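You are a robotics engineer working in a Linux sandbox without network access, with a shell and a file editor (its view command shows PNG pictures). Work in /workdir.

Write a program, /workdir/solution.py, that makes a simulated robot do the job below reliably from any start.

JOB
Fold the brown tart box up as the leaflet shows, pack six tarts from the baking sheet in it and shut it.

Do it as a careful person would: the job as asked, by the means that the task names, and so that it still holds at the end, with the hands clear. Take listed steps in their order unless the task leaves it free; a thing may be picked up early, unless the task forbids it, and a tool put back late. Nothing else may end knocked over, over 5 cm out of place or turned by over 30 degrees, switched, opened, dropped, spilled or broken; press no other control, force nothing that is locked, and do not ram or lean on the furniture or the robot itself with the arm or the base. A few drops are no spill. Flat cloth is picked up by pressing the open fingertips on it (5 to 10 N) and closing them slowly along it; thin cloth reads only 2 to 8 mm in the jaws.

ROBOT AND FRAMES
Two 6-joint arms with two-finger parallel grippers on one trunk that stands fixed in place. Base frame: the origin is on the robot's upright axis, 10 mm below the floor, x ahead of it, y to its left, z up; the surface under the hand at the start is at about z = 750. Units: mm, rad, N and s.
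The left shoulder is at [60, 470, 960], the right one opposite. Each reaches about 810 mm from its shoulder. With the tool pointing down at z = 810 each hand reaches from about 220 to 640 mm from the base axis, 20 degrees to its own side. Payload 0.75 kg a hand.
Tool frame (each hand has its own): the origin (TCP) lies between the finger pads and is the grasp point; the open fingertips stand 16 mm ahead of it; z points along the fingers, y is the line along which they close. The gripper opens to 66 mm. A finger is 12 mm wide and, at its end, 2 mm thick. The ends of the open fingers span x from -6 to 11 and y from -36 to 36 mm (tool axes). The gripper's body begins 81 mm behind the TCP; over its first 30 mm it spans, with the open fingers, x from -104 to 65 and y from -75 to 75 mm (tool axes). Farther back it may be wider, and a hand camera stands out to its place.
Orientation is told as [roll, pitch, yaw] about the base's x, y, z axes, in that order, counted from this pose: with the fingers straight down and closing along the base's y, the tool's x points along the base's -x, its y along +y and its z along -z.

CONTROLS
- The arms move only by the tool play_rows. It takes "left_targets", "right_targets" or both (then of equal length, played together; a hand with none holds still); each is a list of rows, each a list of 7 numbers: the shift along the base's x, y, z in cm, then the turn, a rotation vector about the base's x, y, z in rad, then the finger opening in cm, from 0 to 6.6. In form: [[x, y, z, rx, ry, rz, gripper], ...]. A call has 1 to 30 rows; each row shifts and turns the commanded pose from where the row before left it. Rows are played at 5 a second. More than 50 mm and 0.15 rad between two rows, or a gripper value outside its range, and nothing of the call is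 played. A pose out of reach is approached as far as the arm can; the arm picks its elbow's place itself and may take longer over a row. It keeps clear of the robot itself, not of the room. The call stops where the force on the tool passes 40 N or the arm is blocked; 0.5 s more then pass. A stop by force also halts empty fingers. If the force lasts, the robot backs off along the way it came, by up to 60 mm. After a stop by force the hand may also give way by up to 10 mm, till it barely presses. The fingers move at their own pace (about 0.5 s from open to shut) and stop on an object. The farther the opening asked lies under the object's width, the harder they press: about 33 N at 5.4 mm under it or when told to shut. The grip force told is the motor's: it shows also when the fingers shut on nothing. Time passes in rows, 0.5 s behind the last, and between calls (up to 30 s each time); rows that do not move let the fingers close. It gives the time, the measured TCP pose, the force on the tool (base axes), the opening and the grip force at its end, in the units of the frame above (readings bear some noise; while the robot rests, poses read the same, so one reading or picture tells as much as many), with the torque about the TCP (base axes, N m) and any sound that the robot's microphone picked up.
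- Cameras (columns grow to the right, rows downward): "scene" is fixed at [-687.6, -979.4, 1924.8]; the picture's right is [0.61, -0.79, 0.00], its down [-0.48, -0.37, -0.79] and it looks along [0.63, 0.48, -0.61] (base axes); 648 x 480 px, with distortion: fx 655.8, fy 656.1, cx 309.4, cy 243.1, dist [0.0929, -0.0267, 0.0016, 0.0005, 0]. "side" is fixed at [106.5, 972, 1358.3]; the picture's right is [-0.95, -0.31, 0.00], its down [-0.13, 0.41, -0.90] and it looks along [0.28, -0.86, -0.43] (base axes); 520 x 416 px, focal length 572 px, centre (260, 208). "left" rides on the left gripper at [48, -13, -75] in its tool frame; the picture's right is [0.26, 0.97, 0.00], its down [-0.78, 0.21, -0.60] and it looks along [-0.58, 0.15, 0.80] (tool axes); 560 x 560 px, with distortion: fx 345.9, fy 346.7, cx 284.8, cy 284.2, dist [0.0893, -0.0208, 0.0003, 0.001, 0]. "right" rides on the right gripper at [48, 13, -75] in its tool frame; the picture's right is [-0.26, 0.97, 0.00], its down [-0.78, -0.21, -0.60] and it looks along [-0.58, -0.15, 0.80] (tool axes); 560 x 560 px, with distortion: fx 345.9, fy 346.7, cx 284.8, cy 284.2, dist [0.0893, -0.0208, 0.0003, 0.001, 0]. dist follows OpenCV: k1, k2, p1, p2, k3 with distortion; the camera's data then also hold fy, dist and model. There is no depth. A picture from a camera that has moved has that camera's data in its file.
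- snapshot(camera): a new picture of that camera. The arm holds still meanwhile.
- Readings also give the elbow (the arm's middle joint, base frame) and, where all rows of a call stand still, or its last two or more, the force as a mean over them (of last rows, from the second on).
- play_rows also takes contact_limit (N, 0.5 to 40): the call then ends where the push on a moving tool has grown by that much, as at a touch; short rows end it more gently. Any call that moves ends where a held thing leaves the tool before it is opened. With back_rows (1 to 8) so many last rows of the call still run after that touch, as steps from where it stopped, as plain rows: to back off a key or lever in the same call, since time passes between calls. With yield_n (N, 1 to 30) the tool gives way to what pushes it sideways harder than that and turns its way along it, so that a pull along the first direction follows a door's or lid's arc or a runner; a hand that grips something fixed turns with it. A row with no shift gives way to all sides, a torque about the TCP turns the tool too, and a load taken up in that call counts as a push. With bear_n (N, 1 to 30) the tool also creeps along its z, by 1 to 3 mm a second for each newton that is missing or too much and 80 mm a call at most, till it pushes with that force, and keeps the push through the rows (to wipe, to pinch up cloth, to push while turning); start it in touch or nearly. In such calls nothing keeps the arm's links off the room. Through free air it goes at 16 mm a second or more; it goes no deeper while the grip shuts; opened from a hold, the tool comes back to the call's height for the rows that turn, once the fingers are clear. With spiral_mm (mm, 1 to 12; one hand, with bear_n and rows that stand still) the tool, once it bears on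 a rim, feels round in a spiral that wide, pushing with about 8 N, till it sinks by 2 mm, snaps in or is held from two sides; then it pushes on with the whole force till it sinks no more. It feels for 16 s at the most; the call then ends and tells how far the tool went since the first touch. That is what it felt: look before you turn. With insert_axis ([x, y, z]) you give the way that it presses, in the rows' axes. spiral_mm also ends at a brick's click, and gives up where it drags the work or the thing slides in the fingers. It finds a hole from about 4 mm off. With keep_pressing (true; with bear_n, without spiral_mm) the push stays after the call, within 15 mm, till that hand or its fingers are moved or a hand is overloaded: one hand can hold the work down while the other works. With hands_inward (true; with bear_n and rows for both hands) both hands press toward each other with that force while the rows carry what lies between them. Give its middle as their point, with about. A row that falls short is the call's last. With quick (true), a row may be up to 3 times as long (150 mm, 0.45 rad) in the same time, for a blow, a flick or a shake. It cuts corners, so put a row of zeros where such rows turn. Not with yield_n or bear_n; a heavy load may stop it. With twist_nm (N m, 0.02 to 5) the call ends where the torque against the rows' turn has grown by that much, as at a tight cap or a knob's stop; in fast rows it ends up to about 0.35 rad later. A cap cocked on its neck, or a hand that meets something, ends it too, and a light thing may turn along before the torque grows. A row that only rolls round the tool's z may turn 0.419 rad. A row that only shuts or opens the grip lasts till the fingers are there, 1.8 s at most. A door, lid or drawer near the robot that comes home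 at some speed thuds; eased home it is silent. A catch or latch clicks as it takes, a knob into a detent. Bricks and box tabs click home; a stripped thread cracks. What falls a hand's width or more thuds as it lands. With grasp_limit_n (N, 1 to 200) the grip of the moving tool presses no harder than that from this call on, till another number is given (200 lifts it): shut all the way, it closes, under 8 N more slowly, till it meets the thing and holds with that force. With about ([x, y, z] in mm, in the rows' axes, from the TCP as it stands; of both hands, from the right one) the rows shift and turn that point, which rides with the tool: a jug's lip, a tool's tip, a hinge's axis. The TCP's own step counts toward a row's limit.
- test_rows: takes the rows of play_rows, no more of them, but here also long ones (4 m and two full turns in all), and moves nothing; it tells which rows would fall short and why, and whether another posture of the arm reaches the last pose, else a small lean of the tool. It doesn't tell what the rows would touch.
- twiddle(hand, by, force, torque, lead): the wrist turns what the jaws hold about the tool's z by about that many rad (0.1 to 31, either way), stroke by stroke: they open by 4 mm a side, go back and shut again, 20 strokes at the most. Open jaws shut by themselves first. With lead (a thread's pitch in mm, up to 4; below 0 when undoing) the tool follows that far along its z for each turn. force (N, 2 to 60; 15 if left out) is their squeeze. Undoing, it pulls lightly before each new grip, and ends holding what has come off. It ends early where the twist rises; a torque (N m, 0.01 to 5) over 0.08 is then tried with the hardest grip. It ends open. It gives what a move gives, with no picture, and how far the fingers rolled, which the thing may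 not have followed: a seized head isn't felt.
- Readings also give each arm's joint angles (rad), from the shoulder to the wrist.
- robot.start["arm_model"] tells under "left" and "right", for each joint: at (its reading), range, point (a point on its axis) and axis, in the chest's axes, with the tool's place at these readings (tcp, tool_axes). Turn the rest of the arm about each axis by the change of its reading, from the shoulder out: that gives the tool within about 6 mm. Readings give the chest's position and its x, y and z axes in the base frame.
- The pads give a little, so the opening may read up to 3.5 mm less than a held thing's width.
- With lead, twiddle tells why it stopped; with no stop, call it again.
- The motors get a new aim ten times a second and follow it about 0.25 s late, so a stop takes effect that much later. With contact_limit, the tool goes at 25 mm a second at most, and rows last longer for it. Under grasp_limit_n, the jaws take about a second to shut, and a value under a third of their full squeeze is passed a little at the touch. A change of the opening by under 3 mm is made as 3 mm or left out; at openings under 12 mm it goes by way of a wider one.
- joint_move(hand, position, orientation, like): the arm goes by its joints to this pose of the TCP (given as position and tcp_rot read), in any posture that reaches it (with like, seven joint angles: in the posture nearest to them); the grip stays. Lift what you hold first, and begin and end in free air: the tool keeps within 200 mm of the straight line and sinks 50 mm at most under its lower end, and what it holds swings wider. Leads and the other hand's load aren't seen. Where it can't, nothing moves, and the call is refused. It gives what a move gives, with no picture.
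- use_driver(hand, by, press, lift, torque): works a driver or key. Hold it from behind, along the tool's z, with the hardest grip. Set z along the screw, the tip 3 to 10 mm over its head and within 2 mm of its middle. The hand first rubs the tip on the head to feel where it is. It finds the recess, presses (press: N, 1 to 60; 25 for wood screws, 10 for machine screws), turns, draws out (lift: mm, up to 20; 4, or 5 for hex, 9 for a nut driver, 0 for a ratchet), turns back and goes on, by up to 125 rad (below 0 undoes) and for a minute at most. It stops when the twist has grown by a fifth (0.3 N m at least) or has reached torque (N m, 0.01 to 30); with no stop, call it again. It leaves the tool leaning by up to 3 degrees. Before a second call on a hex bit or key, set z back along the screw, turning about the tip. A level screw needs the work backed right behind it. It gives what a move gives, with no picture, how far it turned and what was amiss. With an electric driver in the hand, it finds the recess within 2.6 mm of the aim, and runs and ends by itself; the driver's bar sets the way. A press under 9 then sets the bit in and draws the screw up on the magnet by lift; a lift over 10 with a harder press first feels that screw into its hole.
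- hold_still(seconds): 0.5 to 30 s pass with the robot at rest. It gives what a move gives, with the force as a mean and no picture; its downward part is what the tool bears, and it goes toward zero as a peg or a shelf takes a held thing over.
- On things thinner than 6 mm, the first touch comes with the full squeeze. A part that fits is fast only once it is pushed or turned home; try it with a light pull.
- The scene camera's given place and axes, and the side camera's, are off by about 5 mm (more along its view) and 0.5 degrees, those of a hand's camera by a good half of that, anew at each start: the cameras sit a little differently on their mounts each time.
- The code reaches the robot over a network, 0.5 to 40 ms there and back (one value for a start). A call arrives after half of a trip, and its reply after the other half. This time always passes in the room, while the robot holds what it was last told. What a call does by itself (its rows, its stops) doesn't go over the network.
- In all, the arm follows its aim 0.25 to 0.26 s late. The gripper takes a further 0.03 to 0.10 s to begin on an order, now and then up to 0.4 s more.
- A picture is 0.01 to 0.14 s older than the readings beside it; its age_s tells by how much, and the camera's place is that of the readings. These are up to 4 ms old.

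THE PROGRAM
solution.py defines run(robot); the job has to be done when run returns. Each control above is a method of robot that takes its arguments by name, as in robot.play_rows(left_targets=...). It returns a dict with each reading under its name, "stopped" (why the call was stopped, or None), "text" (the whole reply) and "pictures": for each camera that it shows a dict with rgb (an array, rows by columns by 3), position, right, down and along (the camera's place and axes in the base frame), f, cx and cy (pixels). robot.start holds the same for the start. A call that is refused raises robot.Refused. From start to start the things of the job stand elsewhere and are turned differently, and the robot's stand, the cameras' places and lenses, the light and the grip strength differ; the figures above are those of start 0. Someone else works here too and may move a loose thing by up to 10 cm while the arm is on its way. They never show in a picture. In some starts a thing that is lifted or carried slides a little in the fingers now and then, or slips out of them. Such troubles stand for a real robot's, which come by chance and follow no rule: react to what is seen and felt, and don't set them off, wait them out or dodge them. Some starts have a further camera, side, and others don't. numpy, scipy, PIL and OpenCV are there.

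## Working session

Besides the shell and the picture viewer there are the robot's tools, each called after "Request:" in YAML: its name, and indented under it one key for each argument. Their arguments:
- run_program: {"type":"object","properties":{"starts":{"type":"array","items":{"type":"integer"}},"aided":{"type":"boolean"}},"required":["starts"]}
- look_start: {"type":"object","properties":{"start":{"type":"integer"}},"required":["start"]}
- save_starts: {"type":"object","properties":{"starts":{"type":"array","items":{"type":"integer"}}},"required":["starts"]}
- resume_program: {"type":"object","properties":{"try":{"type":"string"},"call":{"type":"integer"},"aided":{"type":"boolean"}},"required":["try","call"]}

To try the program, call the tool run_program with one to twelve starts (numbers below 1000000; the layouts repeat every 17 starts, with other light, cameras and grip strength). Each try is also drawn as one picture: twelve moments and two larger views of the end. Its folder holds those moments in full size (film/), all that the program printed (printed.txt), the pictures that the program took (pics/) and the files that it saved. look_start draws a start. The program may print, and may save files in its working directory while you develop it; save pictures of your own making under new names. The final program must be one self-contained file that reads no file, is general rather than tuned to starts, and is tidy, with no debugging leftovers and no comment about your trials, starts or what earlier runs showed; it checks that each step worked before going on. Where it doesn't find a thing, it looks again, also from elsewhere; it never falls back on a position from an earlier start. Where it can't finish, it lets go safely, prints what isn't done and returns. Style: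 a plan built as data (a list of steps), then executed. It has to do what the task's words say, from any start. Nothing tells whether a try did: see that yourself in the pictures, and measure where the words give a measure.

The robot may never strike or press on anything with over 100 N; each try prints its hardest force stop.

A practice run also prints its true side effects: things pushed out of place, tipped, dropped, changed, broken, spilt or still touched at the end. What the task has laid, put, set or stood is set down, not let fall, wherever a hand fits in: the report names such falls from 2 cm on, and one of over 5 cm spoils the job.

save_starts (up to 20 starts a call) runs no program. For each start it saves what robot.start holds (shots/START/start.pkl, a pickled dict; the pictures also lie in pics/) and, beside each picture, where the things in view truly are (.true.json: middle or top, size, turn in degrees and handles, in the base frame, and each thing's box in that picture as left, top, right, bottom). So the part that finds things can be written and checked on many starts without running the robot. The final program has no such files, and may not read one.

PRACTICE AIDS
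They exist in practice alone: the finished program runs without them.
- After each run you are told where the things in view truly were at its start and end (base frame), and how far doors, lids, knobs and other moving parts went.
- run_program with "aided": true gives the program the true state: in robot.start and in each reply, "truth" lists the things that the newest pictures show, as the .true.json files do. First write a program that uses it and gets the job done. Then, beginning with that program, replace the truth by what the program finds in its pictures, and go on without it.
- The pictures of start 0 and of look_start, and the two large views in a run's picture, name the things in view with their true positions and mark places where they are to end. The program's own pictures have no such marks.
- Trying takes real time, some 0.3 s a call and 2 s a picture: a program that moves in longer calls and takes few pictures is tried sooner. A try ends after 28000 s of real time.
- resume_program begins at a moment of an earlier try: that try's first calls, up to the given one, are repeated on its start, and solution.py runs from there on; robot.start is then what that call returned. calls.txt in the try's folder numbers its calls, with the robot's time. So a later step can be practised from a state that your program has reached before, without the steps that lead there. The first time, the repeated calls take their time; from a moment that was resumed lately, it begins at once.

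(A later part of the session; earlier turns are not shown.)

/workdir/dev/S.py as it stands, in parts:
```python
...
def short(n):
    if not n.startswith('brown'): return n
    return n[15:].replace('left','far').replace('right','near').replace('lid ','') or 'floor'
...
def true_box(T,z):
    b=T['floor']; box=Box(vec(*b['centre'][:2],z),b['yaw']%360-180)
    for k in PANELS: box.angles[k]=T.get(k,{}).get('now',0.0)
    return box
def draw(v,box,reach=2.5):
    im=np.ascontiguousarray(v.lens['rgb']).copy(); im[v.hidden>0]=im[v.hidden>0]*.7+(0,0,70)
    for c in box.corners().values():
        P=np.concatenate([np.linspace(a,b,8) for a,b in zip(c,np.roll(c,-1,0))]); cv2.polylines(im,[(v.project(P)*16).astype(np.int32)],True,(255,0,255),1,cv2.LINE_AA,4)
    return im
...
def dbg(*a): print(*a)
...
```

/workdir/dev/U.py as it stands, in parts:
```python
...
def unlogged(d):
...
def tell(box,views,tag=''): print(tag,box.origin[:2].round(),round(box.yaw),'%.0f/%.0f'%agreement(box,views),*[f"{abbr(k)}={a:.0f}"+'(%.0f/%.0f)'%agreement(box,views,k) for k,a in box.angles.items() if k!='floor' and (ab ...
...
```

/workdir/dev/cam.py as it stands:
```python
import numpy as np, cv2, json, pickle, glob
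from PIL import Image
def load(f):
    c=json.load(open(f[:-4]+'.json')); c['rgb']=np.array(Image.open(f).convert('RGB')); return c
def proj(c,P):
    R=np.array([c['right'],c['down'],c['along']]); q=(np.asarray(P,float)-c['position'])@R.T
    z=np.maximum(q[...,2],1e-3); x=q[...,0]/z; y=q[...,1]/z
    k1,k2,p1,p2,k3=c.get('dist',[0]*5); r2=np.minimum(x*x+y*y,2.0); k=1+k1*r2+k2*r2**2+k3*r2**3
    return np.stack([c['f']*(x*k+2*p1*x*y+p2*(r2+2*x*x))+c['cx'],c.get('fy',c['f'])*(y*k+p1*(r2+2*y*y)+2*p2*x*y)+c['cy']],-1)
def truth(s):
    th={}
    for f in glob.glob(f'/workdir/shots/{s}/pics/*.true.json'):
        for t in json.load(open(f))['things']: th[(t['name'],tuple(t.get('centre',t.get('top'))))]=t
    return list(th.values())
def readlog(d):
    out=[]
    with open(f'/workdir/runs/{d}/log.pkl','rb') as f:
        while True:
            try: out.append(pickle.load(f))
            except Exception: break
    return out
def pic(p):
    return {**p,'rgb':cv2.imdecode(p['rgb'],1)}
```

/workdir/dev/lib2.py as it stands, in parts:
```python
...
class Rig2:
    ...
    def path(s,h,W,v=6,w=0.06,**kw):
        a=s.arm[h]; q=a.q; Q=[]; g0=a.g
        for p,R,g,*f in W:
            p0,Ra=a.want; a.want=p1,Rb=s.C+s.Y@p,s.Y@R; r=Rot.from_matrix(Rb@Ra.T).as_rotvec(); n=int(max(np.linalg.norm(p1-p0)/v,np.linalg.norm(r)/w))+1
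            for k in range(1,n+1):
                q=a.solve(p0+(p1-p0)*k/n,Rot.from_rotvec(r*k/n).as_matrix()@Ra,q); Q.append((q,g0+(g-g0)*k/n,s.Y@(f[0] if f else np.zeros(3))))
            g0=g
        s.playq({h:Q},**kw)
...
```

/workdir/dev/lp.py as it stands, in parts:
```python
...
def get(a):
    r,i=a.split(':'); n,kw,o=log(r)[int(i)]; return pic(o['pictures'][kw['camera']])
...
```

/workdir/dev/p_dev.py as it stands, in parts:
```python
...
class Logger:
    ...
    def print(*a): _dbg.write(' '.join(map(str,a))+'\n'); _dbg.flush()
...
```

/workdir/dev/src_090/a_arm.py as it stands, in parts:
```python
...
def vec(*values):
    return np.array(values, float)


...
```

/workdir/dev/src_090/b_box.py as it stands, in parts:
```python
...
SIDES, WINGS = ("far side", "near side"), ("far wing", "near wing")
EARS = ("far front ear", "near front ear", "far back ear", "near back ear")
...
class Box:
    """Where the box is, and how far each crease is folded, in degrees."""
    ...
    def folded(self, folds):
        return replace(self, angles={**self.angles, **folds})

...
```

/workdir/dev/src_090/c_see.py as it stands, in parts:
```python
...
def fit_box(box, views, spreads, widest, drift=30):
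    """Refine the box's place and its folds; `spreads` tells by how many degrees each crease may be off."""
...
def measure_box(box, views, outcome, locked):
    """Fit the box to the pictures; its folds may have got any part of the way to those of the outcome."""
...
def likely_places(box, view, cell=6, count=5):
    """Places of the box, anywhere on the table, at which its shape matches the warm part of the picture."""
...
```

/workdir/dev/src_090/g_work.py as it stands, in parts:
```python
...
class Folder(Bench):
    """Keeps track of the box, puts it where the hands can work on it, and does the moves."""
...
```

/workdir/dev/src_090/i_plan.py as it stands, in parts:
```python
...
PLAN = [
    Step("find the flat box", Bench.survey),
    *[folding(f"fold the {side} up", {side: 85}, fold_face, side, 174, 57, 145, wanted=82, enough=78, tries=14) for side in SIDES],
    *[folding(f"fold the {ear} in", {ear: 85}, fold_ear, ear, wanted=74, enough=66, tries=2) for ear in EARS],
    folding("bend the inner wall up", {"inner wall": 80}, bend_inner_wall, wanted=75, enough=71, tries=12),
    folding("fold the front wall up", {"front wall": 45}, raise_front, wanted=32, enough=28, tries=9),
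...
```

```bash
cd /workdir/dev; cat S.py; cat ../src/z_dev.py; cat ed.py; ls /tmp/*.py | head -30; ls ../runs/091_start500006/pics | awk -F_ '$1>760 && $1<900' | tr '\n' ' '; nproc
```

```text
"""loads src/*.py into this module for offline tests"""
import sys,glob,time; sys.path.insert(0,'/workdir/dev')
for _f in sorted(glob.glob('/workdir/src/[a-y]_*.py')): exec(compile(open(_f).read(),_f,'exec'))
from lp import *
np.set_printoptions(precision=2,suppress=True,linewidth=200)
def short(n):
    if not n.startswith('brown'): return n
    return n[15:].replace('left','far').replace('right','near').replace('lid ','') or 'floor'
def abbr(k): return {'front wall':'c1','wall top':'c2','inner wall':'c3','back wall':'c4'}.get(k) or (''.join(w[0] for w in k.split()).upper() if ' ' in k else k)
def true_box(T,z):
    b=T['floor']; box=Box(vec(*b['centre'][:2],z),b['yaw']%360-180)
    for k in PANELS: box.angles[k]=T.get(k,{}).get('now',0.0)
    return box
def draw(v,box,reach=2.5):
    im=np.ascontiguousarray(v.lens['rgb']).copy(); im[v.hidden>0]=im[v.hidden>0]*.7+(0,0,70)
    for c in box.corners().values():
        P=np.concatenate([np.linspace(a,b,8) for a,b in zip(c,np.roll(c,-1,0))]); cv2.polylines(im,[(v.project(P)*16).astype(np.int32)],True,(255,0,255),1,cv2.LINE_AA,4)
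    return im
def views_of(d,upto=None):
    L=readlog(d); st=L[0][2]; arms={h:Arm(h) for h in HANDS}; V=[]; T={}
    for h,a in arms.items(): a.read(st); a.find_mount(st['pictures'][h])
    for i,(n,kw,o) in enumerate(L[:upto]):
        for t in o.get('truth',[]): T[short(t['name'])]=t
        if n!='snapshot':
            for a in arms.values(): a.read(o)
        elif i>4 and kw['camera'] in HANDS: a=arms[kw['camera']]; v=View(pic(o['pictures'][a.name]),a); v.i=i; v.T=dict(T); v.truth=o.get('truth',[]); V.append(v)
    return arms,V
def surveyed(d):
    """arms, views, box of a run's survey (cached calibration)"""
    arms,V=views_of(d,75); V=V[:27]; f=f'/tmp/cal_{d}.pkl'
    try: E,o,y=pickle.load(open(f,'rb')); box=Box(o,y)
    except Exception:
        T=V[0].T; box=true_box(T,T['floor']['foot_top_z'][0]); S_=[]
        for v in V:
            if g:=sight_blank(v,box): S_.append(g); box,m=calibrate(arms,box,S_)
        for r in (12,4): box,m=calibrate(arms,box,[g for v in V if (g:=sight_blank(v,box,r))])
        E={h:a.errors for h,a in arms.items()}; pickle.dump((E,box.origin,box.yaw),open(f,'wb'))
    for h in HANDS: arms[h].errors[:]=E[h]
    for v in V: v.eye,v.axes=v.arm.camera(v.q)
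    return arms,V,box
SURVEYS=['057_start6']+[f'058_start{s}' for s in (2,4,8,9,10,13,15,16)]
def dbg(*a): print(*a)
class FakeRobot:
    Refused=KeyError
    def __init__(s,d): s.start={'text':'',**readlog(d)[0][2]}; s.n=0; s.truth={}
    def snapshot(s,camera): return {'pictures':{camera:pic(s.start['pictures'][camera])}}
    def joint_move(s,**k): return s.start
def offline(d,k=None,cls=None):
    m=(cls or Packer)(FakeRobot(d))
    if k is None:
        arms,V,m.box=surveyed(d); m.room=Room(m.box.origin[2]); _,m.room.from_leaflet,m.room.from_sheet,m.room.from_edge=pickle.load(open(f'/tmp/room_{d}.pkl','rb'))
        for h in HANDS: m.arms[h].errors[:]=arms[h].errors
    else:
        S=pickle.load(open(f'/workdir/runs/{d}/state{k}.pkl','rb')); m.S=S
        m.box=Box(*S['box']); m.room=Room(S['room']['level']); vars(m.room).update({a:np.float32(b) if a[:4]=='from' else b for a,b in S['room'].items()})
        for h,a in m.arms.items(): a.errors[:],a.lag,a.lag_covariance=S['arms'][h]
    for a in m.arms.values(): a.q=a.solve(Pose(vec(300,-400*a.side,m.room.level+260),tool(20*a.side),66),USUAL_POSTURE)
    return m


# ---------------------------------------------------------------- DEV ONLY
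import os, pickle, time, traceback, builtins
np.set_printoptions(precision=1, suppress=True, linewidth=200)
def short(n):
    if not n.startswith('brown'): return n
    return n[15:].replace('left','far').replace('right','near').replace('lid ','') or 'floor'
def abbr(k): return {'front wall':'c1','wall top':'c2','inner wall':'c3','back wall':'c4'}.get(k) or (''.join(w[0] for w in k.split()).upper() if ' ' in k else k)
class Logger:
    def __init__(s,robot):
        s._r=robot; s.start=robot.start; s.Refused=robot.Refused; s._f=open('log.pkl','wb'); s.n=0; s.truth={}; s.old={}; s._put('start',{},robot.start)
    def _put(s,name,kw,o):
        for t in o.get('truth',[]): s.truth[short(t['name'])]=t
        s.tarts=[t for t in o.get('truth',[]) if t['name']=='tart']
        for l in o['text'].split('\n') if name not in ('start','snapshot') else []:
            if l and not l.startswith(('left_','right_','clock','chest','right joints','left joints','stops so')): dbg(f'#{s.n} TEXT',l[:130])
        e={k:v for k,v in o.items() if k not in('pictures','text')}
        e['pictures']={c:{**p,'rgb':cv2.imencode('.jpg',p['rgb'],[1,97,cv2.IMWRITE_JPEG_SAMPLING_FACTOR,cv2.IMWRITE_JPEG_SAMPLING_FACTOR_444])[1]} for c,p in o.get('pictures',{}).items()}
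        pickle.dump((name,kw,e),s._f); s._f.flush()
    def __getattr__(s,name):
        def f(**kw):
            s.n+=1
            o=getattr(s._r,name)(**kw); s._put(name,kw,o); return o
        return f
    def state(s):
        if 'floor' not in s.truth: return ''
        b=s.truth['floor']; now={k:round(t['now']) for k,t in s.truth.items() if 'now' in t}; now['box']=(*map(int,b['centre'][:2]),round((b['yaw'])%360-180))+((b['tilt'],) if b['tilt'] else ()); old=s.old; s.old=now
        return ' '.join(f"{abbr(k)}={v}".replace(' ','') for k,v in now.items() if old.get(k,0)!=v)
_dbg=open('dbg.txt','w')
def dbg(*a): _dbg.write(' '.join(map(str,a))+'\n'); _dbg.flush()
def true_box(T,z):
    b=T['floor']; box=Box(vec(*b['centre'][:2],z),b['yaw']%360-180)
    for k in PANELS: box.angles[k]=T.get(k,{}).get('now',0.0)
    return box
_det=open('det.txt','w')
_dbg0=dbg
def det(*a): _det.write(' '.join(map(str,a))+'\n'); _det.flush()
def dbg(*a): _dbg0(*a); det(*a)
def _off(s,box):
    if 'floor' not in s.robot.truth: return ''
    B=true_box(s.robot.truth,box.origin[2]); return f"off {B.local(box.origin)[:2].round()} {box.yaw-B.yaw:.0f}"
def _report(s,box,views,creases):
    T=s.robot.truth; tr=lambda k:T.get(k,{}).get('now',0.0); s.robot.state()
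    dbg(f'#{s.robot.n} look',box.origin[:2].round(),round(box.yaw),'%.0f/%.0f'%agreement(box,views),s.off(box),*[f"{abbr(k)}={box.angles[k]:.0f}"+(f"({tr(k):.0f})" if T else '') for k in CREASES if k in creases or T and abs(box.angles[k]-tr(k))>6])
def _show(s,a,move,felt):
    n=s.number; t=a.tips(); R=turn(Z,s.box.yaw)
    if move.poses or move.gap is not None: det(f"   #{s.robot.n} {a.name[0]}{n}",s.box.local(t.p).round(),'e',felt.miss.round(),'z',np.sort(felt.fingertips[-1][:,2]),'F',(a.force@R).round(),f'g {a.gap:.0f}/{a.goal.gap:.0f} {a.grip:.0f}',s.robot.state(),*(['O',felt.offset] if any(move.heed) else []))
Folder.off,Folder.report,Folder.show=_off,_report,_show
def save_state(m,k):
    pickle.dump(dict(n=m.robot.n,k=k,next=PLAN[min(k,len(PLAN)-1)].name,box=(m.box.origin,m.box.yaw,m.box.angles),room={a:np.float16(b) if a[:4]=='from' else b for a,b in vars(m.room).items() if a!='grid'},
      arms={h:(a.errors,a.lag,a.lag_covariance) for h,a in m.arms.items()},truth=m.robot.truth),open(f'state{k}.pkl','wb'))
def load_state(m,S):
    m.box=Box(*S['box']); m.room=Room(S['room']['level']); vars(m.room).update({a:np.float32(b) if a[:4]=='from' else b for a,b in S['room'].items()})
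    for h,a in m.arms.items(): a.errors[:],a.lag,a.lag_covariance=S['arms'][h]
def dev_run(robot,last=99):
    import glob
    first=0; L=Logger(robot); S=None
    if robot.start['clock']>1:
        key=np.r_[robot.start['left_position'],robot.start['right_position'],robot.start['clock']]
        d,f=min((np.abs(np.load(f)-key)@[1,1,1,1,1,1,.01],f) for f in glob.glob('/workdir/runs/*/key*.npy'))
        S=pickle.load(open(f.replace('key','state').replace('npy','pkl'),'rb')); first=S['k']; L.n=S['n']; L.truth={**S['truth'],**L.truth}; dbg('resumed',f[14:],round(d,1)); pickle.dump(S,open('first.pkl','wb')); pickle.dump(S,open('state1.pkl','wb'))
    m=WORKER(L); t0=time.time(); c0=time.process_time()
    if S:
        load_state(m,S)
        if 'next' in S: first=[s.name for s in PLAN].index(S['next'])
        names=[s.name for s in PLAN[:first]]
        if 'take the tray as locked' in names: m.lock(LOCKED_TRAY)
        if 'pack six tarts' in names: m.empty=False
    for k,step in list(enumerate(PLAN))[first:last+1]:
        dbg(f'-- {k} {step.name} #{L.n} t={m.reply["clock"]:.0f}')
        try: step.action(m,*step.details)
        except Failed as e: dbg('FAILED',e); break
        save_state(m,k+1); np.save(f'key{k+1}.npy',np.r_[m.reply['left_position'],m.reply['right_position'],m.reply['clock']])
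    dbg(f'end #{L.n} t={m.reply["clock"]:.0f} real {time.time()-t0:.0f} cpu {time.process_time()-c0:.0f}')
def _rt(s,tarts):
    o=''
    if s.robot.tarts:
        B=true_box(s.robot.truth,s.robot.truth['floor']['foot_top_z'][0])
        o=' '.join('(%.0f,%.0f,%.0f%s)'%(*B.local(np.array(t['centre'])),f",T{t['tilt']}" if t['tilt'] else '') for t in s.robot.tarts if within_walls(B.local(np.array(t['centre'])))>0 or t['tilt'])
    dbg(f'#{s.robot.n} tarts',len(tarts)); det('   in',*[s.box.local(t)[:2].round() for t in tarts],'|',*[f'{x*100:.0f}' for x in SCORES],'| true',o)
Packer.report_tarts=_rt
WORKER=Packer
"""ed(file, old, new): exact replacement that must match once; cut(file, start, end, new)"""
import glob
def _p(f): return glob.glob(f'/workdir/src/{f}_*.py')[0] if len(f)==1 else '/workdir/'+f
def ed(f,old,new,n=1):
    s=open(_p(f)).read(); assert s.count(old)==n or (n==0 and old in s),(f,s.count(old),old[:70]); open(_p(f),'w').write(s.replace(old,new))
def cut(f,a,b,new):
    s=open(_p(f)).read(); assert s.count(a)==1,(f,s.count(a),a); i=s.index(a); j=s.index(b,i+len(a)) if b else len(s); open(_p(f),'w').write(s[:i]+new+s[j:])
/tmp/a.py
/tmp/ls.py
/tmp/p1.py
/tmp/t.py
762_right.json 762_right.png 767_right.json 767_right.png 779_right.json 779_right.png 817_right.json 817_right.png 820_right.json 820_right.png 823_right.json 823_right.png 826_right.json 826_right.png 829_right.json 829_right.png 832_right.json 832_right.png 835_right.json 835_right.png 839_right.json 839_right.png 844_right.json 844_right.png 847_right.json 847_right.png 850_right.json 850_right.png 853_right.json 853_right.png 856_right.json 856_right.png 859_right.json 859_right.png 863_right.json 863_right.png 867_right.json 867_right.png 876_right.json 876_right.png 879_right.json 879_right.png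 882_right.json 882_right.png 2
```

```bash
cd /workdir; ls runs | sed 's/_start.*//' | sort | uniq -c | tail -20; ls runs/089_start* | head -40; du -sh runs; df -h . | tail -1
```

```text
      2 072
      2 073
      3 074
      1 075
      4 076
      2 077
      2 078
      5 079
      3 080
     12 081
     12 082
      1 083
      1 084
      1 085
      1 086
      1 087
     12 088
     12 089
     12 090
     12 091
runs/089_start28:
calls.txt
dbg.txt
det.txt
film
film.png
key1.npy
key10.npy
key11.npy
key12.npy
key13.npy
key14.npy
key15.npy
key16.npy
key17.npy
key18.npy
key19.npy
key2.npy
key20.npy
key21.npy
key3.npy
key4.npy
key5.npy
key6.npy
key7.npy
key8.npy
key9.npy
log.pkl
pics
printed.txt
solution.py
state1.pkl
state10.pkl
state11.pkl
state12.pkl
state13.pkl
state14.pkl
state15.pkl
state16.pkl
state17.pkl
16G	runs
/dev/vda        252G   18G   64G  22% /
```

```bash
cd /workdir/dev; cat /tmp/t.py; echo ----; cat /tmp/a.py; echo ---; head -50 ../runs/089_start28/dbg.txt; ls -d ../runs/08[12]* ../runs/088* ../runs/089* | tr '\n' ' '; grep -c "(.*)" ../runs/08[12]*/dbg.txt | head -3
```

```text
import sys; sys.path.insert(0,'/workdir/dev')
from S import *
for s in (25,19,23,22):
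    m=offline(f'071_start{s}',14); print(s,m.box.origin[:2],m.box.yaw)
    for name,rec,an in (('roll',roll_over,{}),('redo',roll_over,LOCKED_TRAY),('iron',lambda a:iron_ear(a,'far back ear'),LOCKED_TRAY),('back',raise_back,LOCKED_TRAY)):
        m.box=m.box.folded(an); t=time.time()
        mv=rec(m.box.angles); out=Box(np.zeros(3),0,m.box.angles).cloud(); p=min(m.margin(mv,m.box),m.footing(m.box,out))
        print(name,len(mv),round(p),end=' ')
        if p<8:
            pl,way=m.better_place(mv,out,p-m.bother(m.box)); m.box=replace(pl,angles=m.box.angles)
        else: print()
# hand-hand distances
for name,mv in (('roll',roll_over({**m.box.angles,'front wall':45,'wall top':12,'inner wall':80})),('iron',iron_ear(m.box.angles,'near back ear')),('back',raise_back(m.box.angles))):
    last={}; worst=(999,0)
    for i,x in enumerate(mv):
        for p in x.poses:
            last[x.hand]=p
            if len(last)==2: worst=min(worst,(cdist(hand_points(last['left']),hand_points(last['right'])).min().round(),i))
    print(name,worst)
----
import sys; sys.path.insert(0,'/workdir/dev')
from U import *
m,V=unlogged('091_start500012'); z=m.box.origin[2]
m.box=Box(vec(359,-114,z),-7).folded({**dict.fromkeys(EARS,92),**dict.fromkeys(WINGS,92),'flap':55,'back wall':30}); m.lock(LOCKED_TRAY)
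ns=[n for n in sorted(V.files) if n>1430 and 'left' in V.files[n]]; tiles=[]
for n in ns:
    v=V[n]; t=m.left.tips(v.q); c=m.box.origin+20*Z; u=v.project(c[None])[0]
    if t.p[2]>z+150 and np.linalg.norm(u-(280,150))<130:
        r=346*135/np.linalg.norm(c-v.eye); k=140/r
        im=cv2.warpAffine(v.lens['rgb'][...,::-1].copy(),np.array([[k,0,140-k*u[0]],[0,k,140-k*u[1]]]),(280,280),flags=cv2.INTER_CUBIC); cv2.putText(im,str(n),(3,16),0,.55,(255,255,255),2); tiles.append(im)
while len(tiles)%6: tiles.append(tiles[0]*0)
print(len(tiles)); cv2.imwrite('/tmp/p.png',np.vstack([np.hstack(tiles[i:i+6]) for i in range(0,len(tiles),6)]))
---
-- 0 find the flat box #4 t=2
survey [ 341.1 -204.2  744.5] -13.7 [14, 10] [4.2 4.4 5.1 5.7]
-- 1 fold the far side up #91 t=165
  glance [-0.   1.1] -0.0 81/81 off [ 0. -0.] -1
#145 look [ 335. -201.] -15 255/266 off [ 0. -1.] -1 FS=6(5)
  glance [-0.4  0.6] -0.0 81/81 off [-0. -0.] -1
#211 look [ 328. -196.] -17 307/313 off [-0. -0.] -1 FS=20(19)
  glance [0.  0.3] -0.0 81/81 off [-0.  0.] -1
#227 look [ 323. -193.] -18 303/314 off [-0. -1.] -0 FS=43(41)
  glance [-0.2  0. ] -0.1 83/83 off [-0. -1.] -0
#240 TEXT stopped in row 2 (right hand): the held thing left the tool; the commanded pose is now the measured one
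#251 look [ 315. -190.] -19 308/325 off [ 0. -0.] -1 FS=80(78)
  glance [-0.2 -0.5] 0.1 92/94 off [ 0. -1.] -1
#273 look [ 310. -189.] -19 367/391 off [0. 0.] -0 FS=89(88)
-- 2 fold the near side up #273 t=436
  place -42 -> 23 [ 420. -198.] -6 True
  glance [-0.5 -0.8] -0.1 89/93 off [-0. -1.] -0
#288 look [ 419. -197.] -7 454/455 off [ 0. -2.] -1 NS=1(0)
  glance [-0.4 -0.5] 0.0 72/72 off [ 0. -2.] -1
#315 look [ 419. -197.] -6 457/458 off [-0. -2.] -0 NS=1(0)
  glance [-0.  -0.8] 0.0 67/67 off [-0. -3.] -0
#368 look [ 422. -197.] -6 465/467 off [ 0. -2.] -0 NS=8(6)
  glance [-0.4 -0.2] 0.0 78/78 off [-0. -2.] -0
#384 look [ 423. -196.] -6 435/495 off [ 0. -2.] -0 NS=29(30)
  glance [0.1 0.3] 0.1 78/78 off [ 1. -2.] -0
#400 look [ 423. -196.] -6 456/500 off [ 0. -2.] -0 NS=57(57)
  glance [-0.6 -0. ] -0.0 75/82 off [-1. -2.] -0
#413 TEXT stopped in row 2 (right hand): the force on the tool passed its limit at 40 N (the readings are from after the stop); the commande
  !! back off: Stopped('stopped in row 2 (right hand): the force on the tool passed its limit at 40 N (the readings are from after the stop); the commanded pose is now the measured one')
#421 look [ 462. -209.] -12 482/505 off [ 0. -2.] -0 NS=73(73)
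  glance [-0.1  0.3] -0.0 77/89 off [ 0. -2.] -0
#443 look [ 463. -210.] -12 453/505 off [-1. -2.] -0 NS=86(86)
-- 3 fold the far front ear in #443 t=710
  place -39 -> 24 [ 400. -210.] 0 True
  glance [0.5 0.1] 0.2 81/95 off [-0. -2.] -0
#458 look [ 401. -208.] 0 562/612 off [-0. -1.] -1 FFE=-18(-18)
  glance [ 0.1 -1.5] -0.0 136/144 off [-0. -3.] -1
#478 look [ 401. -210.] 1 473/539 off [-1. -2.] -0 FFE=81(80)
-- 4 fold the near front ear in #478 t=774
  glance [-0.6  0. ] -0.1 114/118 off [-1. -2.] -0
#498 look [ 387. -236.] -15 448/457 off [-1. -1.] -1 NFE=86(84)
-- 5 fold the far back ear in #498 t=813
  glance [0.6 1.7] -0.1 60/62 off [-0.  0.] -1
#518 look [ 390. -235.] -15 358/368 off [-0. -2.] -0 FBE=84(84)
-- 6 fold the near back ear in #518 t=852
  glance [-0.4 -1. ] 0.0 147/157 off [-1. -3.] -0
#538 look [ 388. -233.] -14 459/505 off [ 0. -3.] -1 NBE=81(81)
-- 7 bend the inner wall up #538 t=892
  glance [-1.   1.8] -0.1 69/69 off [-1. -1.] -1
#597 look [ 388. -234.] -13 516/545 off [-1. -1.] -0 c3=7(6)
../runs/081_start19 ../runs/081_start21 ../runs/081_start22 ../runs/081_start23 ../runs/081_start24 ../runs/081_start25 ../runs/081_start29 ../runs/081_start31 ../runs/081_start32 ../runs/081_start33 ../runs/081_start37 ../runs/081_start43 ../runs/082_start19 ../runs/082_start23 ../runs/082_start24 ../runs/082_start27 ../runs/082_start28 ../runs/082_start29 ../runs/082_start30 ../runs/082_start32 ../runs/082_start33 ../runs/082_start34 ../runs/082_start35 ../runs/082_start43 ../runs/088_start28 ../runs/088_start29 ../runs/088_start30 ../runs/088_start42 ../runs/088_start48 ../runs/088_start54 ../runs/088_start55 ../runs/088_start56 ../runs/088_start57 ../runs/088_start58 ../runs/088_start59 ../runs/088_start66 ../runs/089_start28 ../runs/089_start30 ../runs/089_start66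 ../runs/089_start68 ../runs/089_start69 ../runs/089_start70 ../runs/089_start77 ../runs/089_start78 ../runs/089_start80 ../runs/089_start84 ../runs/089_start89 ../runs/089_start93 ../runs/081_start19/dbg.txt:35
../runs/081_start21/dbg.txt:64
../runs/081_start22/dbg.txt:68
```

```bash
cd /workdir/dev; cat > /tmp/m1.py <<'EOF'
import sys; sys.path.insert(0,'/workdir/dev')
from U import *
m,V=unlogged('091_start500006'); z=m.box.origin[2]
base={**dict.fromkeys(SIDES,88),**dict.fromkeys(EARS,80),'front wall':35,'inner wall':80}
out={"front wall": 90, "wall top": 80, "inner wall": 100}
print(sorted(n for n in V.files if 700<n<800))
# where was the box before?
ns=sorted(n for n in V.files if 700<n<762)[-2:]
views=[V[n] for n in ns]
for p in likely_places(Box(vec(340,-280,z),-20).folded(base),views[0],count=2):
    b=measure_box(p,views,{},()); tell(b,views,'before')
EOF
time python3 /tmp/m1.py; sed -n '755,840p' ../runs/091_start500006/calls.txt | cut -c1-150
```

```text
[702, 712, 716, 719, 728, 731, 734, 743, 746, 750, 759, 762, 767, 779]
before [-10. -20.] -85 0/0 c1=35(0/0) c3=80(0/0) FS=88(0/0) FFE=80(0/0) FBE=80(0/0) NS=88(0/0) NFE=80(0/0) NBE=80(0/0)
before [ 424. -114.] 162 92/589 c1=39(18/219) c3=76(13/121) FS=86(23/88) FFE=79(11/17) FBE=80(3/9) NS=89(7/80) NFE=84(4/16) NBE=81(2/15)
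755 1242.9 s joint_move
756 1245.7 s play_rows
757 1246.8 s hold_still
758 1246.8 s snapshot
759 1249.6 s play_rows
760 1250.6 s hold_still
761 1250.6 s snapshot
762 1255.8 s play_rows
763 1256.8 s hold_still
764 1256.8 s snapshot
765 1261.6 s play_rows
766 1262.6 s hold_still
767 1262.6 s snapshot
768 1265.8 s play_rows
769 1266.8 s hold_still
770 1266.8 s snapshot
771 1301.0 s play_rows
772 1302.0 s hold_still
773 1302.0 s snapshot
774 1304.8 s play_rows
775 1305.8 s hold_still
776 1305.8 s snapshot
777 1314.9 s play_rows
778 1315.9 s hold_still
779 1315.9 s snapshot
780 1319.1 s play_rows
781 1320.1 s joint_move
782 1323.7 s play_rows
783 1324.7 s hold_still
784 1324.7 s snapshot
785 1330.0 s play_rows
786 1331.0 s hold_still
787 1331.0 s snapshot
788 1339.8 s play_rows
789 1340.8 s hold_still
790 1340.8 s snapshot
791 1345.6 s play_rows
792 1346.7 s hold_still
793 1346.7 s snapshot
794 1349.8 s play_rows
795 1350.8 s hold_still
796 1350.9 s snapshot
797 1373.3 s play_rows
798 1374.3 s hold_still
799 1374.3 s snapshot
800 1380.9 s play_rows
801 1382.6 s play_rows
802 1383.6 s hold_still
803 1383.7 s snapshot
804 1389.0 s play_rows
805 1390.0 s hold_still
806 1390.0 s snapshot
807 1392.6 s play_rows
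808 1394.9 s play_rows
809 1397.2 s play_rows
810 1398.7 s hold_still
811 1399.8 s play_rows
812 1401.6 s play_rows
813 1405.3 s play_rows
814 1406.3 s hold_still
815 1406.3 s snapshot
816 1411.6 s play_rows
817 1412.6 s hold_still
818 1412.6 s snapshot
819 1415.9 s play_rows
820 1416.9 s hold_still
821 1417.0 s snapshot
822 1419.0 s play_rows
823 1420.5 s play_rows
824 1422.4 s play_rows
825 1423.5 s play_rows
826 1424.5 s play_rows
827 1425.2 s play_rows
828 1425.9 s play_rows
829 1426.6 s play_rows
830 1427.3 s play_rows
831 1428.0 s play_rows
832 1429.0 s play_rows
833 1430.0 s hold_still
834 1430.9 s play_rows
835 1431.6 s play_rows
836 1432.5 s play_rows
837 1433.3 s play_rows
838 1434.0 s play_rows
839 1434.7 s play_rows
840 1435.4 s play_rows
real	0m5.074s
user	0m5.134s
sys	0m0.080s
```

```bash
cd /workdir/dev; cat > /tmp/m1.py <<'EOF'
import sys; sys.path.insert(0,'/workdir/dev')
from U import *
m,V=unlogged('091_start500006'); z=m.box.origin[2]
base={**dict.fromkeys(SIDES,88),**dict.fromkeys(EARS,80),'front wall':35,'inner wall':80}
out={"front wall": 90, "wall top": 80, "inner wall": 100}
tiles=[]
for ns in ((817,820),(832,835)):
  views=[V[n] for n in ns]
  for dx,dy,dw in ((0,0,0),(8,0,0),(-8,0,0),(0,15,0),(0,-15,0),(15,15,6),(-15,-15,-6),(25,0,0)):
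    t=time.time(); b=measure_box(Box(vec(341+dx,-288+dy,z),-24+dw).folded(base),views,out,()); tell(b,views,f'{ns} {dx} {dy} {dw} {time.time()-t:.1f}')
  tiles+=[draw(v,fit_box(Box(vec(341,-288,z),-24).folded({**base,**out}),views,dict.fromkeys([*base,*out],5),7)) for v in views]
cv2.imwrite('/tmp/p.png',np.vstack([np.hstack(tiles[:2]),np.hstack(tiles[2:])])[...,::-1])
EOF
time python3 /tmp/m1.py
```

```text
(817, 820) 0 0 0 2.4 [ 355. -294.] -24 476/691 c1=89(198/253) c2=66(100/131) c3=107(21/36) FS=105(108/124) FFE=81(17/26) FBE=71(15/22) FW=112(11/12) NS=74(76/152) NFE=86(16/26) NBE=82(15/28)
(817, 820) 8 0 0 2.4 [ 355. -294.] -24 475/689 c1=89(198/251) c2=66(100/129) c3=107(21/36) FS=105(108/124) FFE=81(17/26) FBE=71(15/22) FW=112(11/12) NS=74(76/152) NFE=86(16/26) NBE=82(15/28)
(817, 820) -8 0 0 0.7 [ 342. -288.] -24 522/629 c1=89(216/241) c2=68(98/111) c3=104(19/26) FS=91(126/126) FFE=84(24/24) FBE=81(26/26) NS=87(55/110) NFE=84(14/20) NBE=87(11/21)
(817, 820) 0 15 0 0.8 [ 342. -288.] -24 528/631 c1=89(222/243) c2=68(104/113) c3=105(19/24) FS=91(126/126) FFE=84(24/24) FBE=81(26/26) NS=88(55/110) NFE=84(14/20) NBE=87(11/21)
(817, 820) 0 -15 0 2.5 [ 355. -294.] -24 476/690 c1=89(199/252) c2=66(101/130) c3=107(21/35) FS=105(108/124) FFE=81(17/26) FBE=71(15/22) FW=112(11/12) NS=74(76/152) NFE=86(16/26) NBE=82(15/28)
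(817, 820) 15 15 6 2.5 [ 355. -294.] -24 480/689 c1=89(203/249) c2=68(105/127) c3=110(21/29) FS=105(109/125) FFE=81(18/27) FBE=71(15/22) FW=112(10/12) NS=74(76/152) NFE=86(16/26) NBE=82(15/28)
(817, 820) -15 -15 -6 0.8 [ 342. -288.] -24 524/630 c1=89(218/242) c2=68(100/112) c3=105(19/26) FS=91(126/126) FFE=84(24/24) FBE=81(26/26) NS=87(55/110) NFE=84(14/20) NBE=87(11/21)
(817, 820) 25 0 0 2.6 [ 355. -294.] -24 478/692 c1=89(199/253) c2=66(101/131) c3=107(21/36) FS=105(108/124) FFE=81(17/26) FBE=71(15/22) FW=111(11/12) NS=74(78/152) NFE=86(16/26) NBE=83(16/28)
(832, 835) 0 0 0 2.5 [ 355. -294.] -24 477/691 c1=89(193/247) c2=66(96/125) c3=106(21/36) FS=106(108/125) FFE=81(18/27) FBE=71(14/22) FW=112(10/13) NS=74(80/152) NFE=86(18/26) NBE=84(16/28)
(832, 835) 8 0 0 2.4 [ 355. -294.] -24 479/691 c1=89(194/247) c2=66(96/125) c3=106(21/36) FS=106(109/125) FFE=81(18/27) FBE=70(15/22) FW=112(10/13) NS=74(80/152) NFE=86(18/26) NBE=83(16/28)
(832, 835) -8 0 0 0.8 [ 342. -288.] -24 524/637 c1=90(220/242) c2=68(103/112) c3=105(19/23) FS=91(125/127) FFE=84(23/24) FBE=81(26/26) NS=88(52/111) NFE=84(16/22) NBE=86(12/21)
(832, 835) 0 15 0 0.7 [ 342. -288.] -24 524/637 c1=90(220/242) c2=68(103/112) c3=105(19/23) FS=91(125/127) FFE=84(23/24) FBE=81(26/26) NS=88(51/110) NFE=84(16/22) NBE=86(12/21)
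(832, 835) 0 -15 0 2.4 [ 355. -294.] -24 480/691 c1=89(194/247) c2=66(97/125) c3=106(21/36) FS=106(110/125) FFE=81(18/27) FBE=71(16/22) FW=112(10/13) NS=74(80/152) NFE=87(18/26) NBE=84(16/28)
(832, 835) 15 15 6 2.4 [ 355. -294.] -24 479/691 c1=89(194/248) c2=66(97/125) c3=106(20/35) FS=106(110/125) FFE=81(18/27) FBE=71(16/22) FW=112(10/13) NS=74(79/152) NFE=86(18/26) NBE=84(16/28)
(832, 835) -15 -15 -6 0.8 [ 342. -288.] -24 523/637 c1=90(219/242) c2=68(102/112) c3=105(18/23) FS=91(125/127) FFE=84(23/24) FBE=81(26/26) NS=88(52/111) NFE=84(16/22) NBE=86(12/21)
(832, 835) 25 0 0 2.4 [ 355. -294.] -24 479/691 c1=89(194/248) c2=66(97/126) c3=107(21/36) FS=106(109/125) FFE=81(18/27) FBE=71(15/22) FW=112(10/13) NS=74(81/152) NFE=86(18/26) NBE=83(16/28)
real	0m31.637s
user	0m31.662s
sys	0m0.112s
```

View /tmp/p.png

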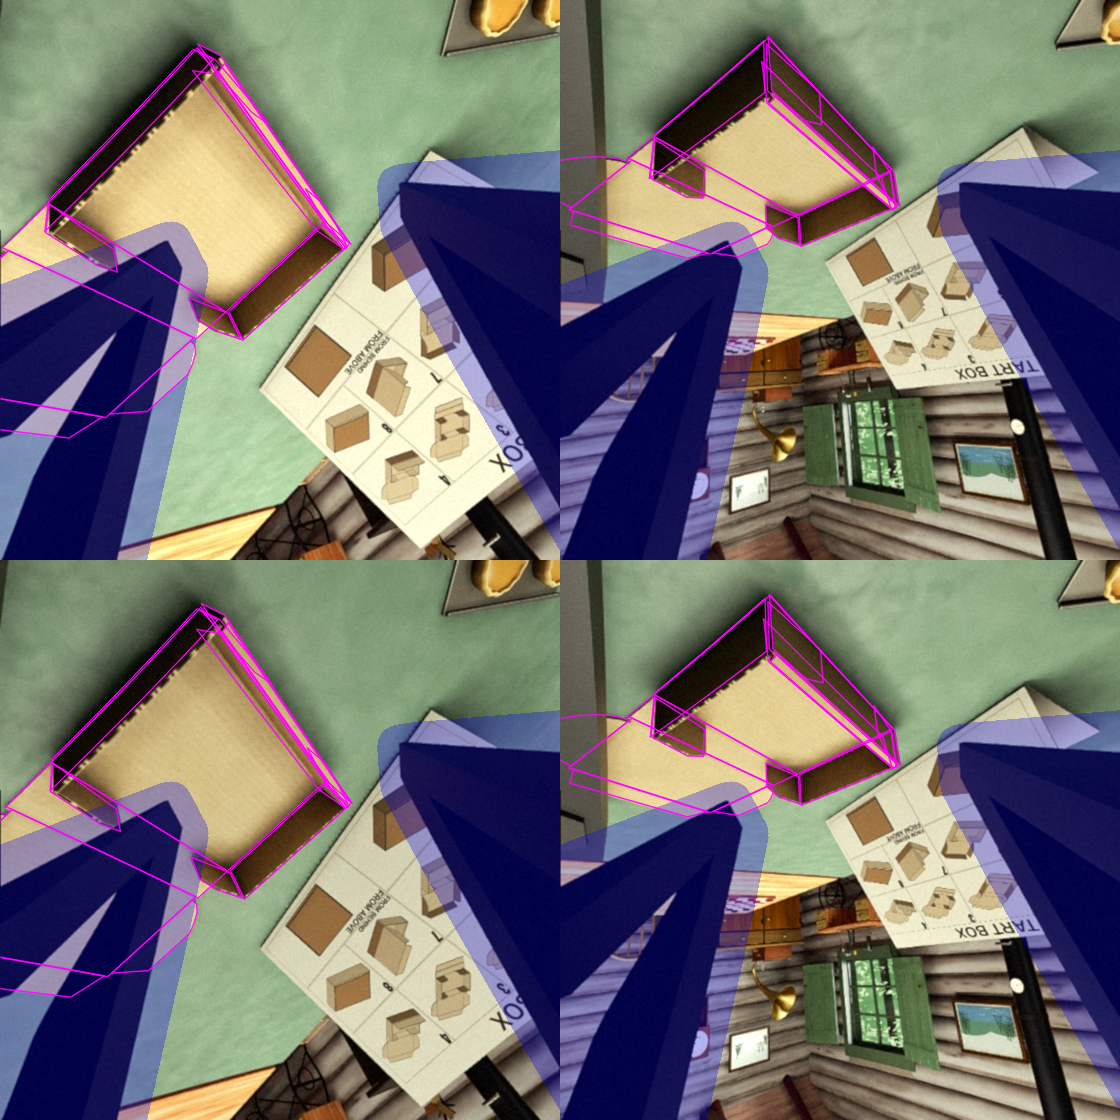

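```bash
cd /workdir/dev; cat > /tmp/m2.py <<'EOF'
import glob,re
n=0; fr=[]
for f in sorted(glob.glob('/workdir/runs/08[1289]_*/dbg.txt')):
    step=''
    for l in open(f):
        if l.startswith('--'): step=l[3:].split('#')[0]
        m=re.match(r'#(\d+) look \[.*?\] \S+ (\d+)/(\d+) off \[\s*(\S+)\s+(\S+)\s*\] (\S+)(.*)',l)
        if not m: continue
        n+=1; g,t=int(m[2]),int(m[3]); off=max(abs(float(m[4])),abs(float(m[5]))); fr.append(g/max(t,1))
        e=max([abs(int(a)-int(b)) for k,a,b in re.findall(r'(\w+)=(-?\d+)\((-?\d+)\)',m[7]) if k not in('c2','c3')],default=0)
        if off>5 or e>16: print(f[14:-8],step[:22],l.strip()[:140])
import numpy as np
print(n,np.percentile(fr,[1,2,5,10,25,50]))
EOF
python3 /tmp/m2.py | cut -c1-190 | tail -70
```

```text
089_start89 2 fold the near side u #290 look [ 392. -150.] -15 432/458 off [9. 5.] -0 NS=9(7)
089_start89 2 fold the near side u #306 look [ 396. -149.] -14 417/450 off [9. 5.] 0 NS=30(28)
089_start89 2 fold the near side u #322 look [ 398. -150.] -14 400/463 off [9. 5.] -0 NS=59(59)
089_start89 2 fold the near side u #352 look [ 403. -150.] -14 399/430 off [9. 5.] -0 NS=85(85)
089_start89 3 fold the far front e #367 look [ 341. -166.] 1 454/465 off [10.  3.] -0 FFE=-10(-10)
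089_start89 3 fold the far front e #387 look [ 343. -171.] 2 438/458 off [10.  2.] 0 FFE=80(80)
089_start89 4 fold the near front  #402 look [ 380. -168.] -9 377/405 off [10.  5.] -0 NFE=-9(-9)
089_start89 4 fold the near front  #419 look [ 365. -189.] -10 40/417 off [ 6. 25.] 23 NFE=39(2)
089_start89 4 fold the near front  #434 look [ 357. -203.] -33 367/449 off [7. 9.] 0 NFE=2(2)
089_start89 4 fold the near front  #449 look [ 380. -199.] -10 377/396 off [10.  5.] -0 NFE=2(2)
089_start89 4 fold the near front  #472 look [ 379. -198.] -15 29/407 off [ 1. 70.] 26 NFE=63(75) NBE=-6(21)
089_start89 4 fold the near front  #487 look [ 344. -247.] -41 337/403 off [6. 9.] -0 NFE=77(75)
089_start89 5 fold the far back ea #502 look [ 341. -249.] 0 444/470 off [12.  3.] 0 FBE=-12(-13)
089_start89 5 fold the far back ea #522 look [ 343. -248.] 0 413/438 off [12.  3.] 0 FBE=79(82)
089_start89 6 fold the near back e #537 look [ 391. -169.] -10 445/476 off [10.  4.] -0 NBE=16(15)
089_start89 6 fold the near back e #557 look [ 390. -167.] -10 422/442 off [9. 4.] -0 NBE=82(83)
089_start89 7 bend the inner wall  #572 look [ 359. -180.] 0 388/409 off [10.  2.] -0 c3=3(0)
089_start89 7 bend the inner wall  #636 look [ 361. -182.] 1 385/407 off [9. 2.] -0 c3=22(18)
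089_start89 7 bend the inner wall  #652 look [ 365. -189.] 3 374/405 off [10.  2.] -0 c3=43(39)
089_start89 7 bend the inner wall  #675 look [ 367. -195.] 4 498/508 off [10.  1.] 0 c3=86(85)
089_start89 8 fold the front wall  #690 look [ 363. -193.] 1 485/498 off [10.  2.] 1 c1=2(0)
089_start89 8 fold the front wall  #756 look [ 366. -203.] 3 542/564 off [10.  2.] -0 c1=16(16)
089_start89 8 fold the front wall  #772 look [ 372. -208.] 5 478/642 off [14.  2.] 0 c1=37(34) FS=89(82)
089_start89 8 fold the front wall  #787 look [ 369. -209.] 5 599/646 off [11.  1.] 0 c1=34(34)
089_start89 9 set the near side up #802 look [ 382. -211.] -5 520/576 off [11.  3.] 0 NS=78(78)
089_start89 9 set the near side up #817 look [ 386. -212.] -5 516/629 off [11.  2.] 0 NS=85(85)
089_start89 10 set the far side up #832 look [ 363. -208.] 0 458/501 off [11.  2.] -0 FS=87(87)
089_start89 10 set the far side up #847 look [ 363. -208.] 0 498/522 off [11.  2.] 0 FS=88(87)
089_start89 11 roll the inner wall #862 look [ 330. -272.] -20 544/646 off [10.  5.] -0 c1=29(30) c2=2(2) c3=86(85)
089_start89 11 roll the inner wall #923 look [ 325. -275.] -20 475/629 off [11.  5.] 0 c1=90(90) c2=64(80) c3=100(99) NFE=83(90) NBE=91(82)
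089_start89 11 roll the inner wall #938 look [ 325. -275.] -20 476/635 off [11.  5.] 0 c1=90(90) c2=65(80) c3=102(99) NFE=83(90) NBE=89(82)
089_start89 13 fold the far wing u #953 look [322. -49.] -5 364/429 off [9. 0.] 1 c2=90(80) c3=90(99) FW=-1(0)
089_start89 13 fold the far wing u #1019 look [321. -46.] -7 370/429 off [8. 1.] 1 c2=90(80) c3=90(99) FW=17(20)
089_start89 13 fold the far wing u #1035 look [322. -44.] -9 369/401 off [8. 2.] 0 c2=90(80) c3=90(99) FW=57(57)
089_start89 13 fold the far wing u #1062 look [320. -42.] -9 450/457 off [9. 3.] 1 c2=90(80) c3=90(99) FW=101(99)
089_start89 14 fold the near wing  #1078 look [ 360. -415.] 15 569/726 off [14. -1.] -1 c2=90(80) c3=90(99) NW=3(0)
089_start89 14 fold the near wing  #1131 look [ 359. -415.] 15 606/731 off [13. -1.] 0 c2=90(80) c3=90(99) NW=7(5)
089_start89 14 fold the near wing  #1200 look [ 366. -414.] 15 611/727 off [12. -1.] -0 c2=90(80) c3=90(99) NW=25(24)
089_start89 14 fold the near wing  #1222 look [ 369. -411.] 16 616/773 off [13. -1.] -0 c2=90(80) c3=90(99) NW=89(90)
089_start89 15 fold the flap up  #1281 look [ 370. -407.] 15 573/648 off [11. -1.] 1 c2=90(80) c3=90(100) flap=13(10)
089_start89 15 fold the flap up  #1297 look [ 376. -401.] 13 525/612 off [12. -0.] 0 c2=90(80) c3=90(100) flap=43(42)
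089_start89 15 fold the flap up  #1316 look [ 376. -401.] 13 565/620 off [13. -1.] 0 c2=90(80) c3=90(100) flap=59(59)
089_start89 16 press the far back  #1331 look [ 355. -279.] -13 424/741 off [21.  5.] 0 c2=90(80) c3=90(100) FBE=82(82) FW=113(99)
089_start89 16 press the far back  #1346 look [ 354. -278.] -13 404/717 off [20.  5.] 0 c2=90(80) c3=90(100) FBE=81(82) FW=112(99)
089_start89 16 press the far back  #1361 look [ 354. -278.] -13 400/716 off [20.  5.] 0 c2=90(80) c3=90(100) FBE=81(82) FW=111(99)
089_start89 16 press the far back  #1376 look [ 353. -278.] -13 398/712 off [20.  6.] 0 c2=90(79) c3=90(100) FBE=81(82) FW=110(99)
089_start89 16 press the far back  #1393 look [ 354. -279.] -13 424/728 off [20.  5.] 0 c2=90(79) c3=90(100) FBE=93(96) FW=110(99)
089_start89 16 press the far back  #1408 look [ 353. -279.] -13 416/720 off [20.  5.] 0 c2=90(79) c3=90(100) FBE=93(96) FW=110(99)
089_start89 16 press the far back  #1423 look [ 353. -278.] -13 405/719 off [19.  5.] 0 c2=90(79) c3=90(100) FBE=93(96) FW=109(99)
089_start89 16 press the far back  #1438 look [ 354. -279.] -13 414/721 off [20.  5.] 0 c2=90(79) c3=90(100) FBE=93(96) FW=110(99)
089_start89 17 press the near back #1453 look [ 393. -210.] -11 452/600 off [10.  3.] -0 c2=90(79) c3=90(100) NBE=82(82)
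089_start89 17 press the near back #1468 look [ 393. -210.] -11 440/613 off [11.  3.] -0 c2=90(79) c3=90(100) NBE=82(82)
089_start89 17 press the near back #1485 look [ 393. -210.] -11 471/626 off [11.  4.] -0 c2=90(79) c3=90(100) NBE=92(92)
089_start89 17 press the near back #1500 look [ 393. -210.] -11 453/620 off [11.  4.] -0 c2=90(79) c3=90(100) NBE=92(92)
089_start89 18 fold the back wall  #1523 look [ 395. -210.] -10 657/897 off [10.  5.] 1 c2=90(80) c3=90(99) c4=26(27)
089_start89 18 fold the back wall  #1538 look [ 395. -210.] -10 643/899 off [10.  5.] 1 c2=90(80) c3=90(99) c4=26(27)
089_start89 19 pack six tarts  #1553 look [341. -49.] -5 494/589 off [9. 3.] -0 c2=90(80) c3=90(99)
089_start89 20 shut the lid  #1794 look [342. -51.] -5 783/857 off [11.  2.] 0 c2=90(80) c3=90(99) c4=95(88) lid=83(94) flap=81(86) FW=84(90)
089_start93 1 fold the far side up #239 look [ 340. -245.] 10 310/335 off [-7.  1.] 1 FS=38(39)
089_start93 1 fold the far side up #261 look [ 335. -246.] 9 391/483 off [-6.  1.] 0 FS=82(81)
089_start93 6 fold the near back e #491 look [ 424. -254.] 2 527/540 off [-6. -0.] 0 NBE=82(84)
089_start93 8 fold the front wall  #859 look [ 456. -373.] 6 576/611 off [-6.  0.] -0 c1=13(12)
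089_start93 11 roll the inner wall #920 look [ 437. -245.] -8 574/617 off [-6. -2.] -0 c1=23(23) c2=11(1) c3=70(79)
089_start93 14 fold the near wing  #1124 look [ 494. -148.] 0 529/605 off [-6. -1.] -0 c2=90(81) c3=90(98) NW=3(0)
089_start93 14 fold the near wing  #1182 look [ 497. -146.] 1 538/607 off [-6. -2.] 0 c2=90(80) c3=90(98) NW=9(6)
089_start93 14 fold the near wing  #1223 look [ 504. -144.] 2 739/780 off [-6. -1.] 1 c2=90(80) c3=90(99) NW=92(94)
089_start93 15 fold the flap up  #1279 look [ 505. -140.] 1 613/700 off [-6. -1.] -0 c2=90(80) c3=90(99) flap=9(8)
089_start93 20 shut the lid  #1640 look [ 363. -118.] 3 749/880 off [-6. -2.] 0 c2=90(80) c3=90(99) c4=26(25) lid=-2(-1) flap=57(58)
089_start93 20 shut the lid  #1672 look [ 364. -121.] 4 762/956 off [-6. -2.] 1 c2=90(80) c3=90(99) c4=97(88) lid=82(95) flap=87(85)
2369 [0.56940265 0.730009   0.8030541  0.83791673 0.88439306 0.9223301 ]
```

```bash
cd /workdir/dev; cat lp.py | head -30; cat > looks.py <<'EOF'
"""collect the doubtful looks of logged runs into /tmp/looks.pkl"""
from S import *
import re
OUT={s.name:(s.details[1] if s.action is Folder.fold else {}) for s in PLAN}
res=[]
for f in sorted(glob.glob('/workdir/runs/08[1289]_*/dbg.txt')):
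    d=f.split('/')[3]; want=[]; prev=None
    for l in open(f):
        if l.startswith('--'): step=l[3:].split('#')[0].strip().split(' ',1)[1]
        m=re.match(r'#(\d+) look \[\s*(\S+)\s+(\S+)\s*\] (\S+) (\d+)/(\d+) off',l)
        if m and int(m[5])>0.45*int(m[6]):
            cur=(int(m[1]),float(m[2]),float(m[3]),float(m[4]))
            if prev and int(m[5])<0.83*int(m[6]) and step in OUT: want.append((step,prev,cur,l.strip()))
            prev=cur
    if not want: continue
    L=readlog(d); S=pickle.load(open(f'/workdir/runs/{d}/state1.pkl','rb')); st=L[0][2]
    def truth(n):
        T={}
        for _,_,o in L[:n+1]:
            for t in o.get('truth',[]): T[short(t['name'])]=t
        b=true_box(T,S['box'][0][2]); return b.origin,b.yaw,b.angles
    for step,prev,cur,l in want:
        ns=[i for i in range(cur[0],0,-1) if L[i][0]=='snapshot'][:2]
        res.append(dict(d=d,step=step,line=l,cur=cur,prev=prev,before=truth(prev[0]),now=truth(cur[0]),errors=S['arms']['right'][0],
            start={k:v for k,v in st.items() if k.startswith('right')},mount={k:v for k,v in st['pictures']['right'].items() if k!='rgb'},
            pics=[(L[i][2]['pictures']['right'],{k:v for k,v in L[i-1][2].items() if k.startswith('right')}) for i in ns]))
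    print(d,len(want),flush=True)
pickle.dump(res,open('/tmp/looks.pkl','wb')); print(len(res))
EOF
time python3 looks.py | tail -3
```

```text
"""montage of logged pictures: lp.py out cols size run:call ..."""
import sys; sys.path.insert(0,'/workdir/dev')
from cam import *
from functools import lru_cache
@lru_cache(3)
def log(r): return readlog(glob.glob(f'/workdir/runs/{r}*')[0].split('/')[-1])
def get(a):
    r,i=a.split(':'); n,kw,o=log(r)[int(i)]; return pic(o['pictures'][kw['camera']])
def sheet(ims,cols,size,f,labels=()):
    ims=[cv2.resize(np.ascontiguousarray(i[...,::-1]),(size,size),interpolation=cv2.INTER_AREA) for i in ims]
    for i,l in zip(ims,labels): cv2.putText(i,str(l),(3,14),0,.5,(0,0,0),3); cv2.putText(i,str(l),(3,14),0,.5,(255,255,255),1)
    ims+=[ims[0]*0]*(-len(ims)%cols); cv2.imwrite(f,np.vstack([np.hstack(ims[i:i+cols]) for i in range(0,len(ims),cols)]))
if __name__=='__main__': sheet([get(a)['rgb'] for a in sys.argv[4:]],int(sys.argv[2]),int(sys.argv[3]),sys.argv[1],sys.argv[4:])
089_start89 23
089_start93 2
174
real	0m13.293s
user	0m9.832s
sys	0m0.864s
```

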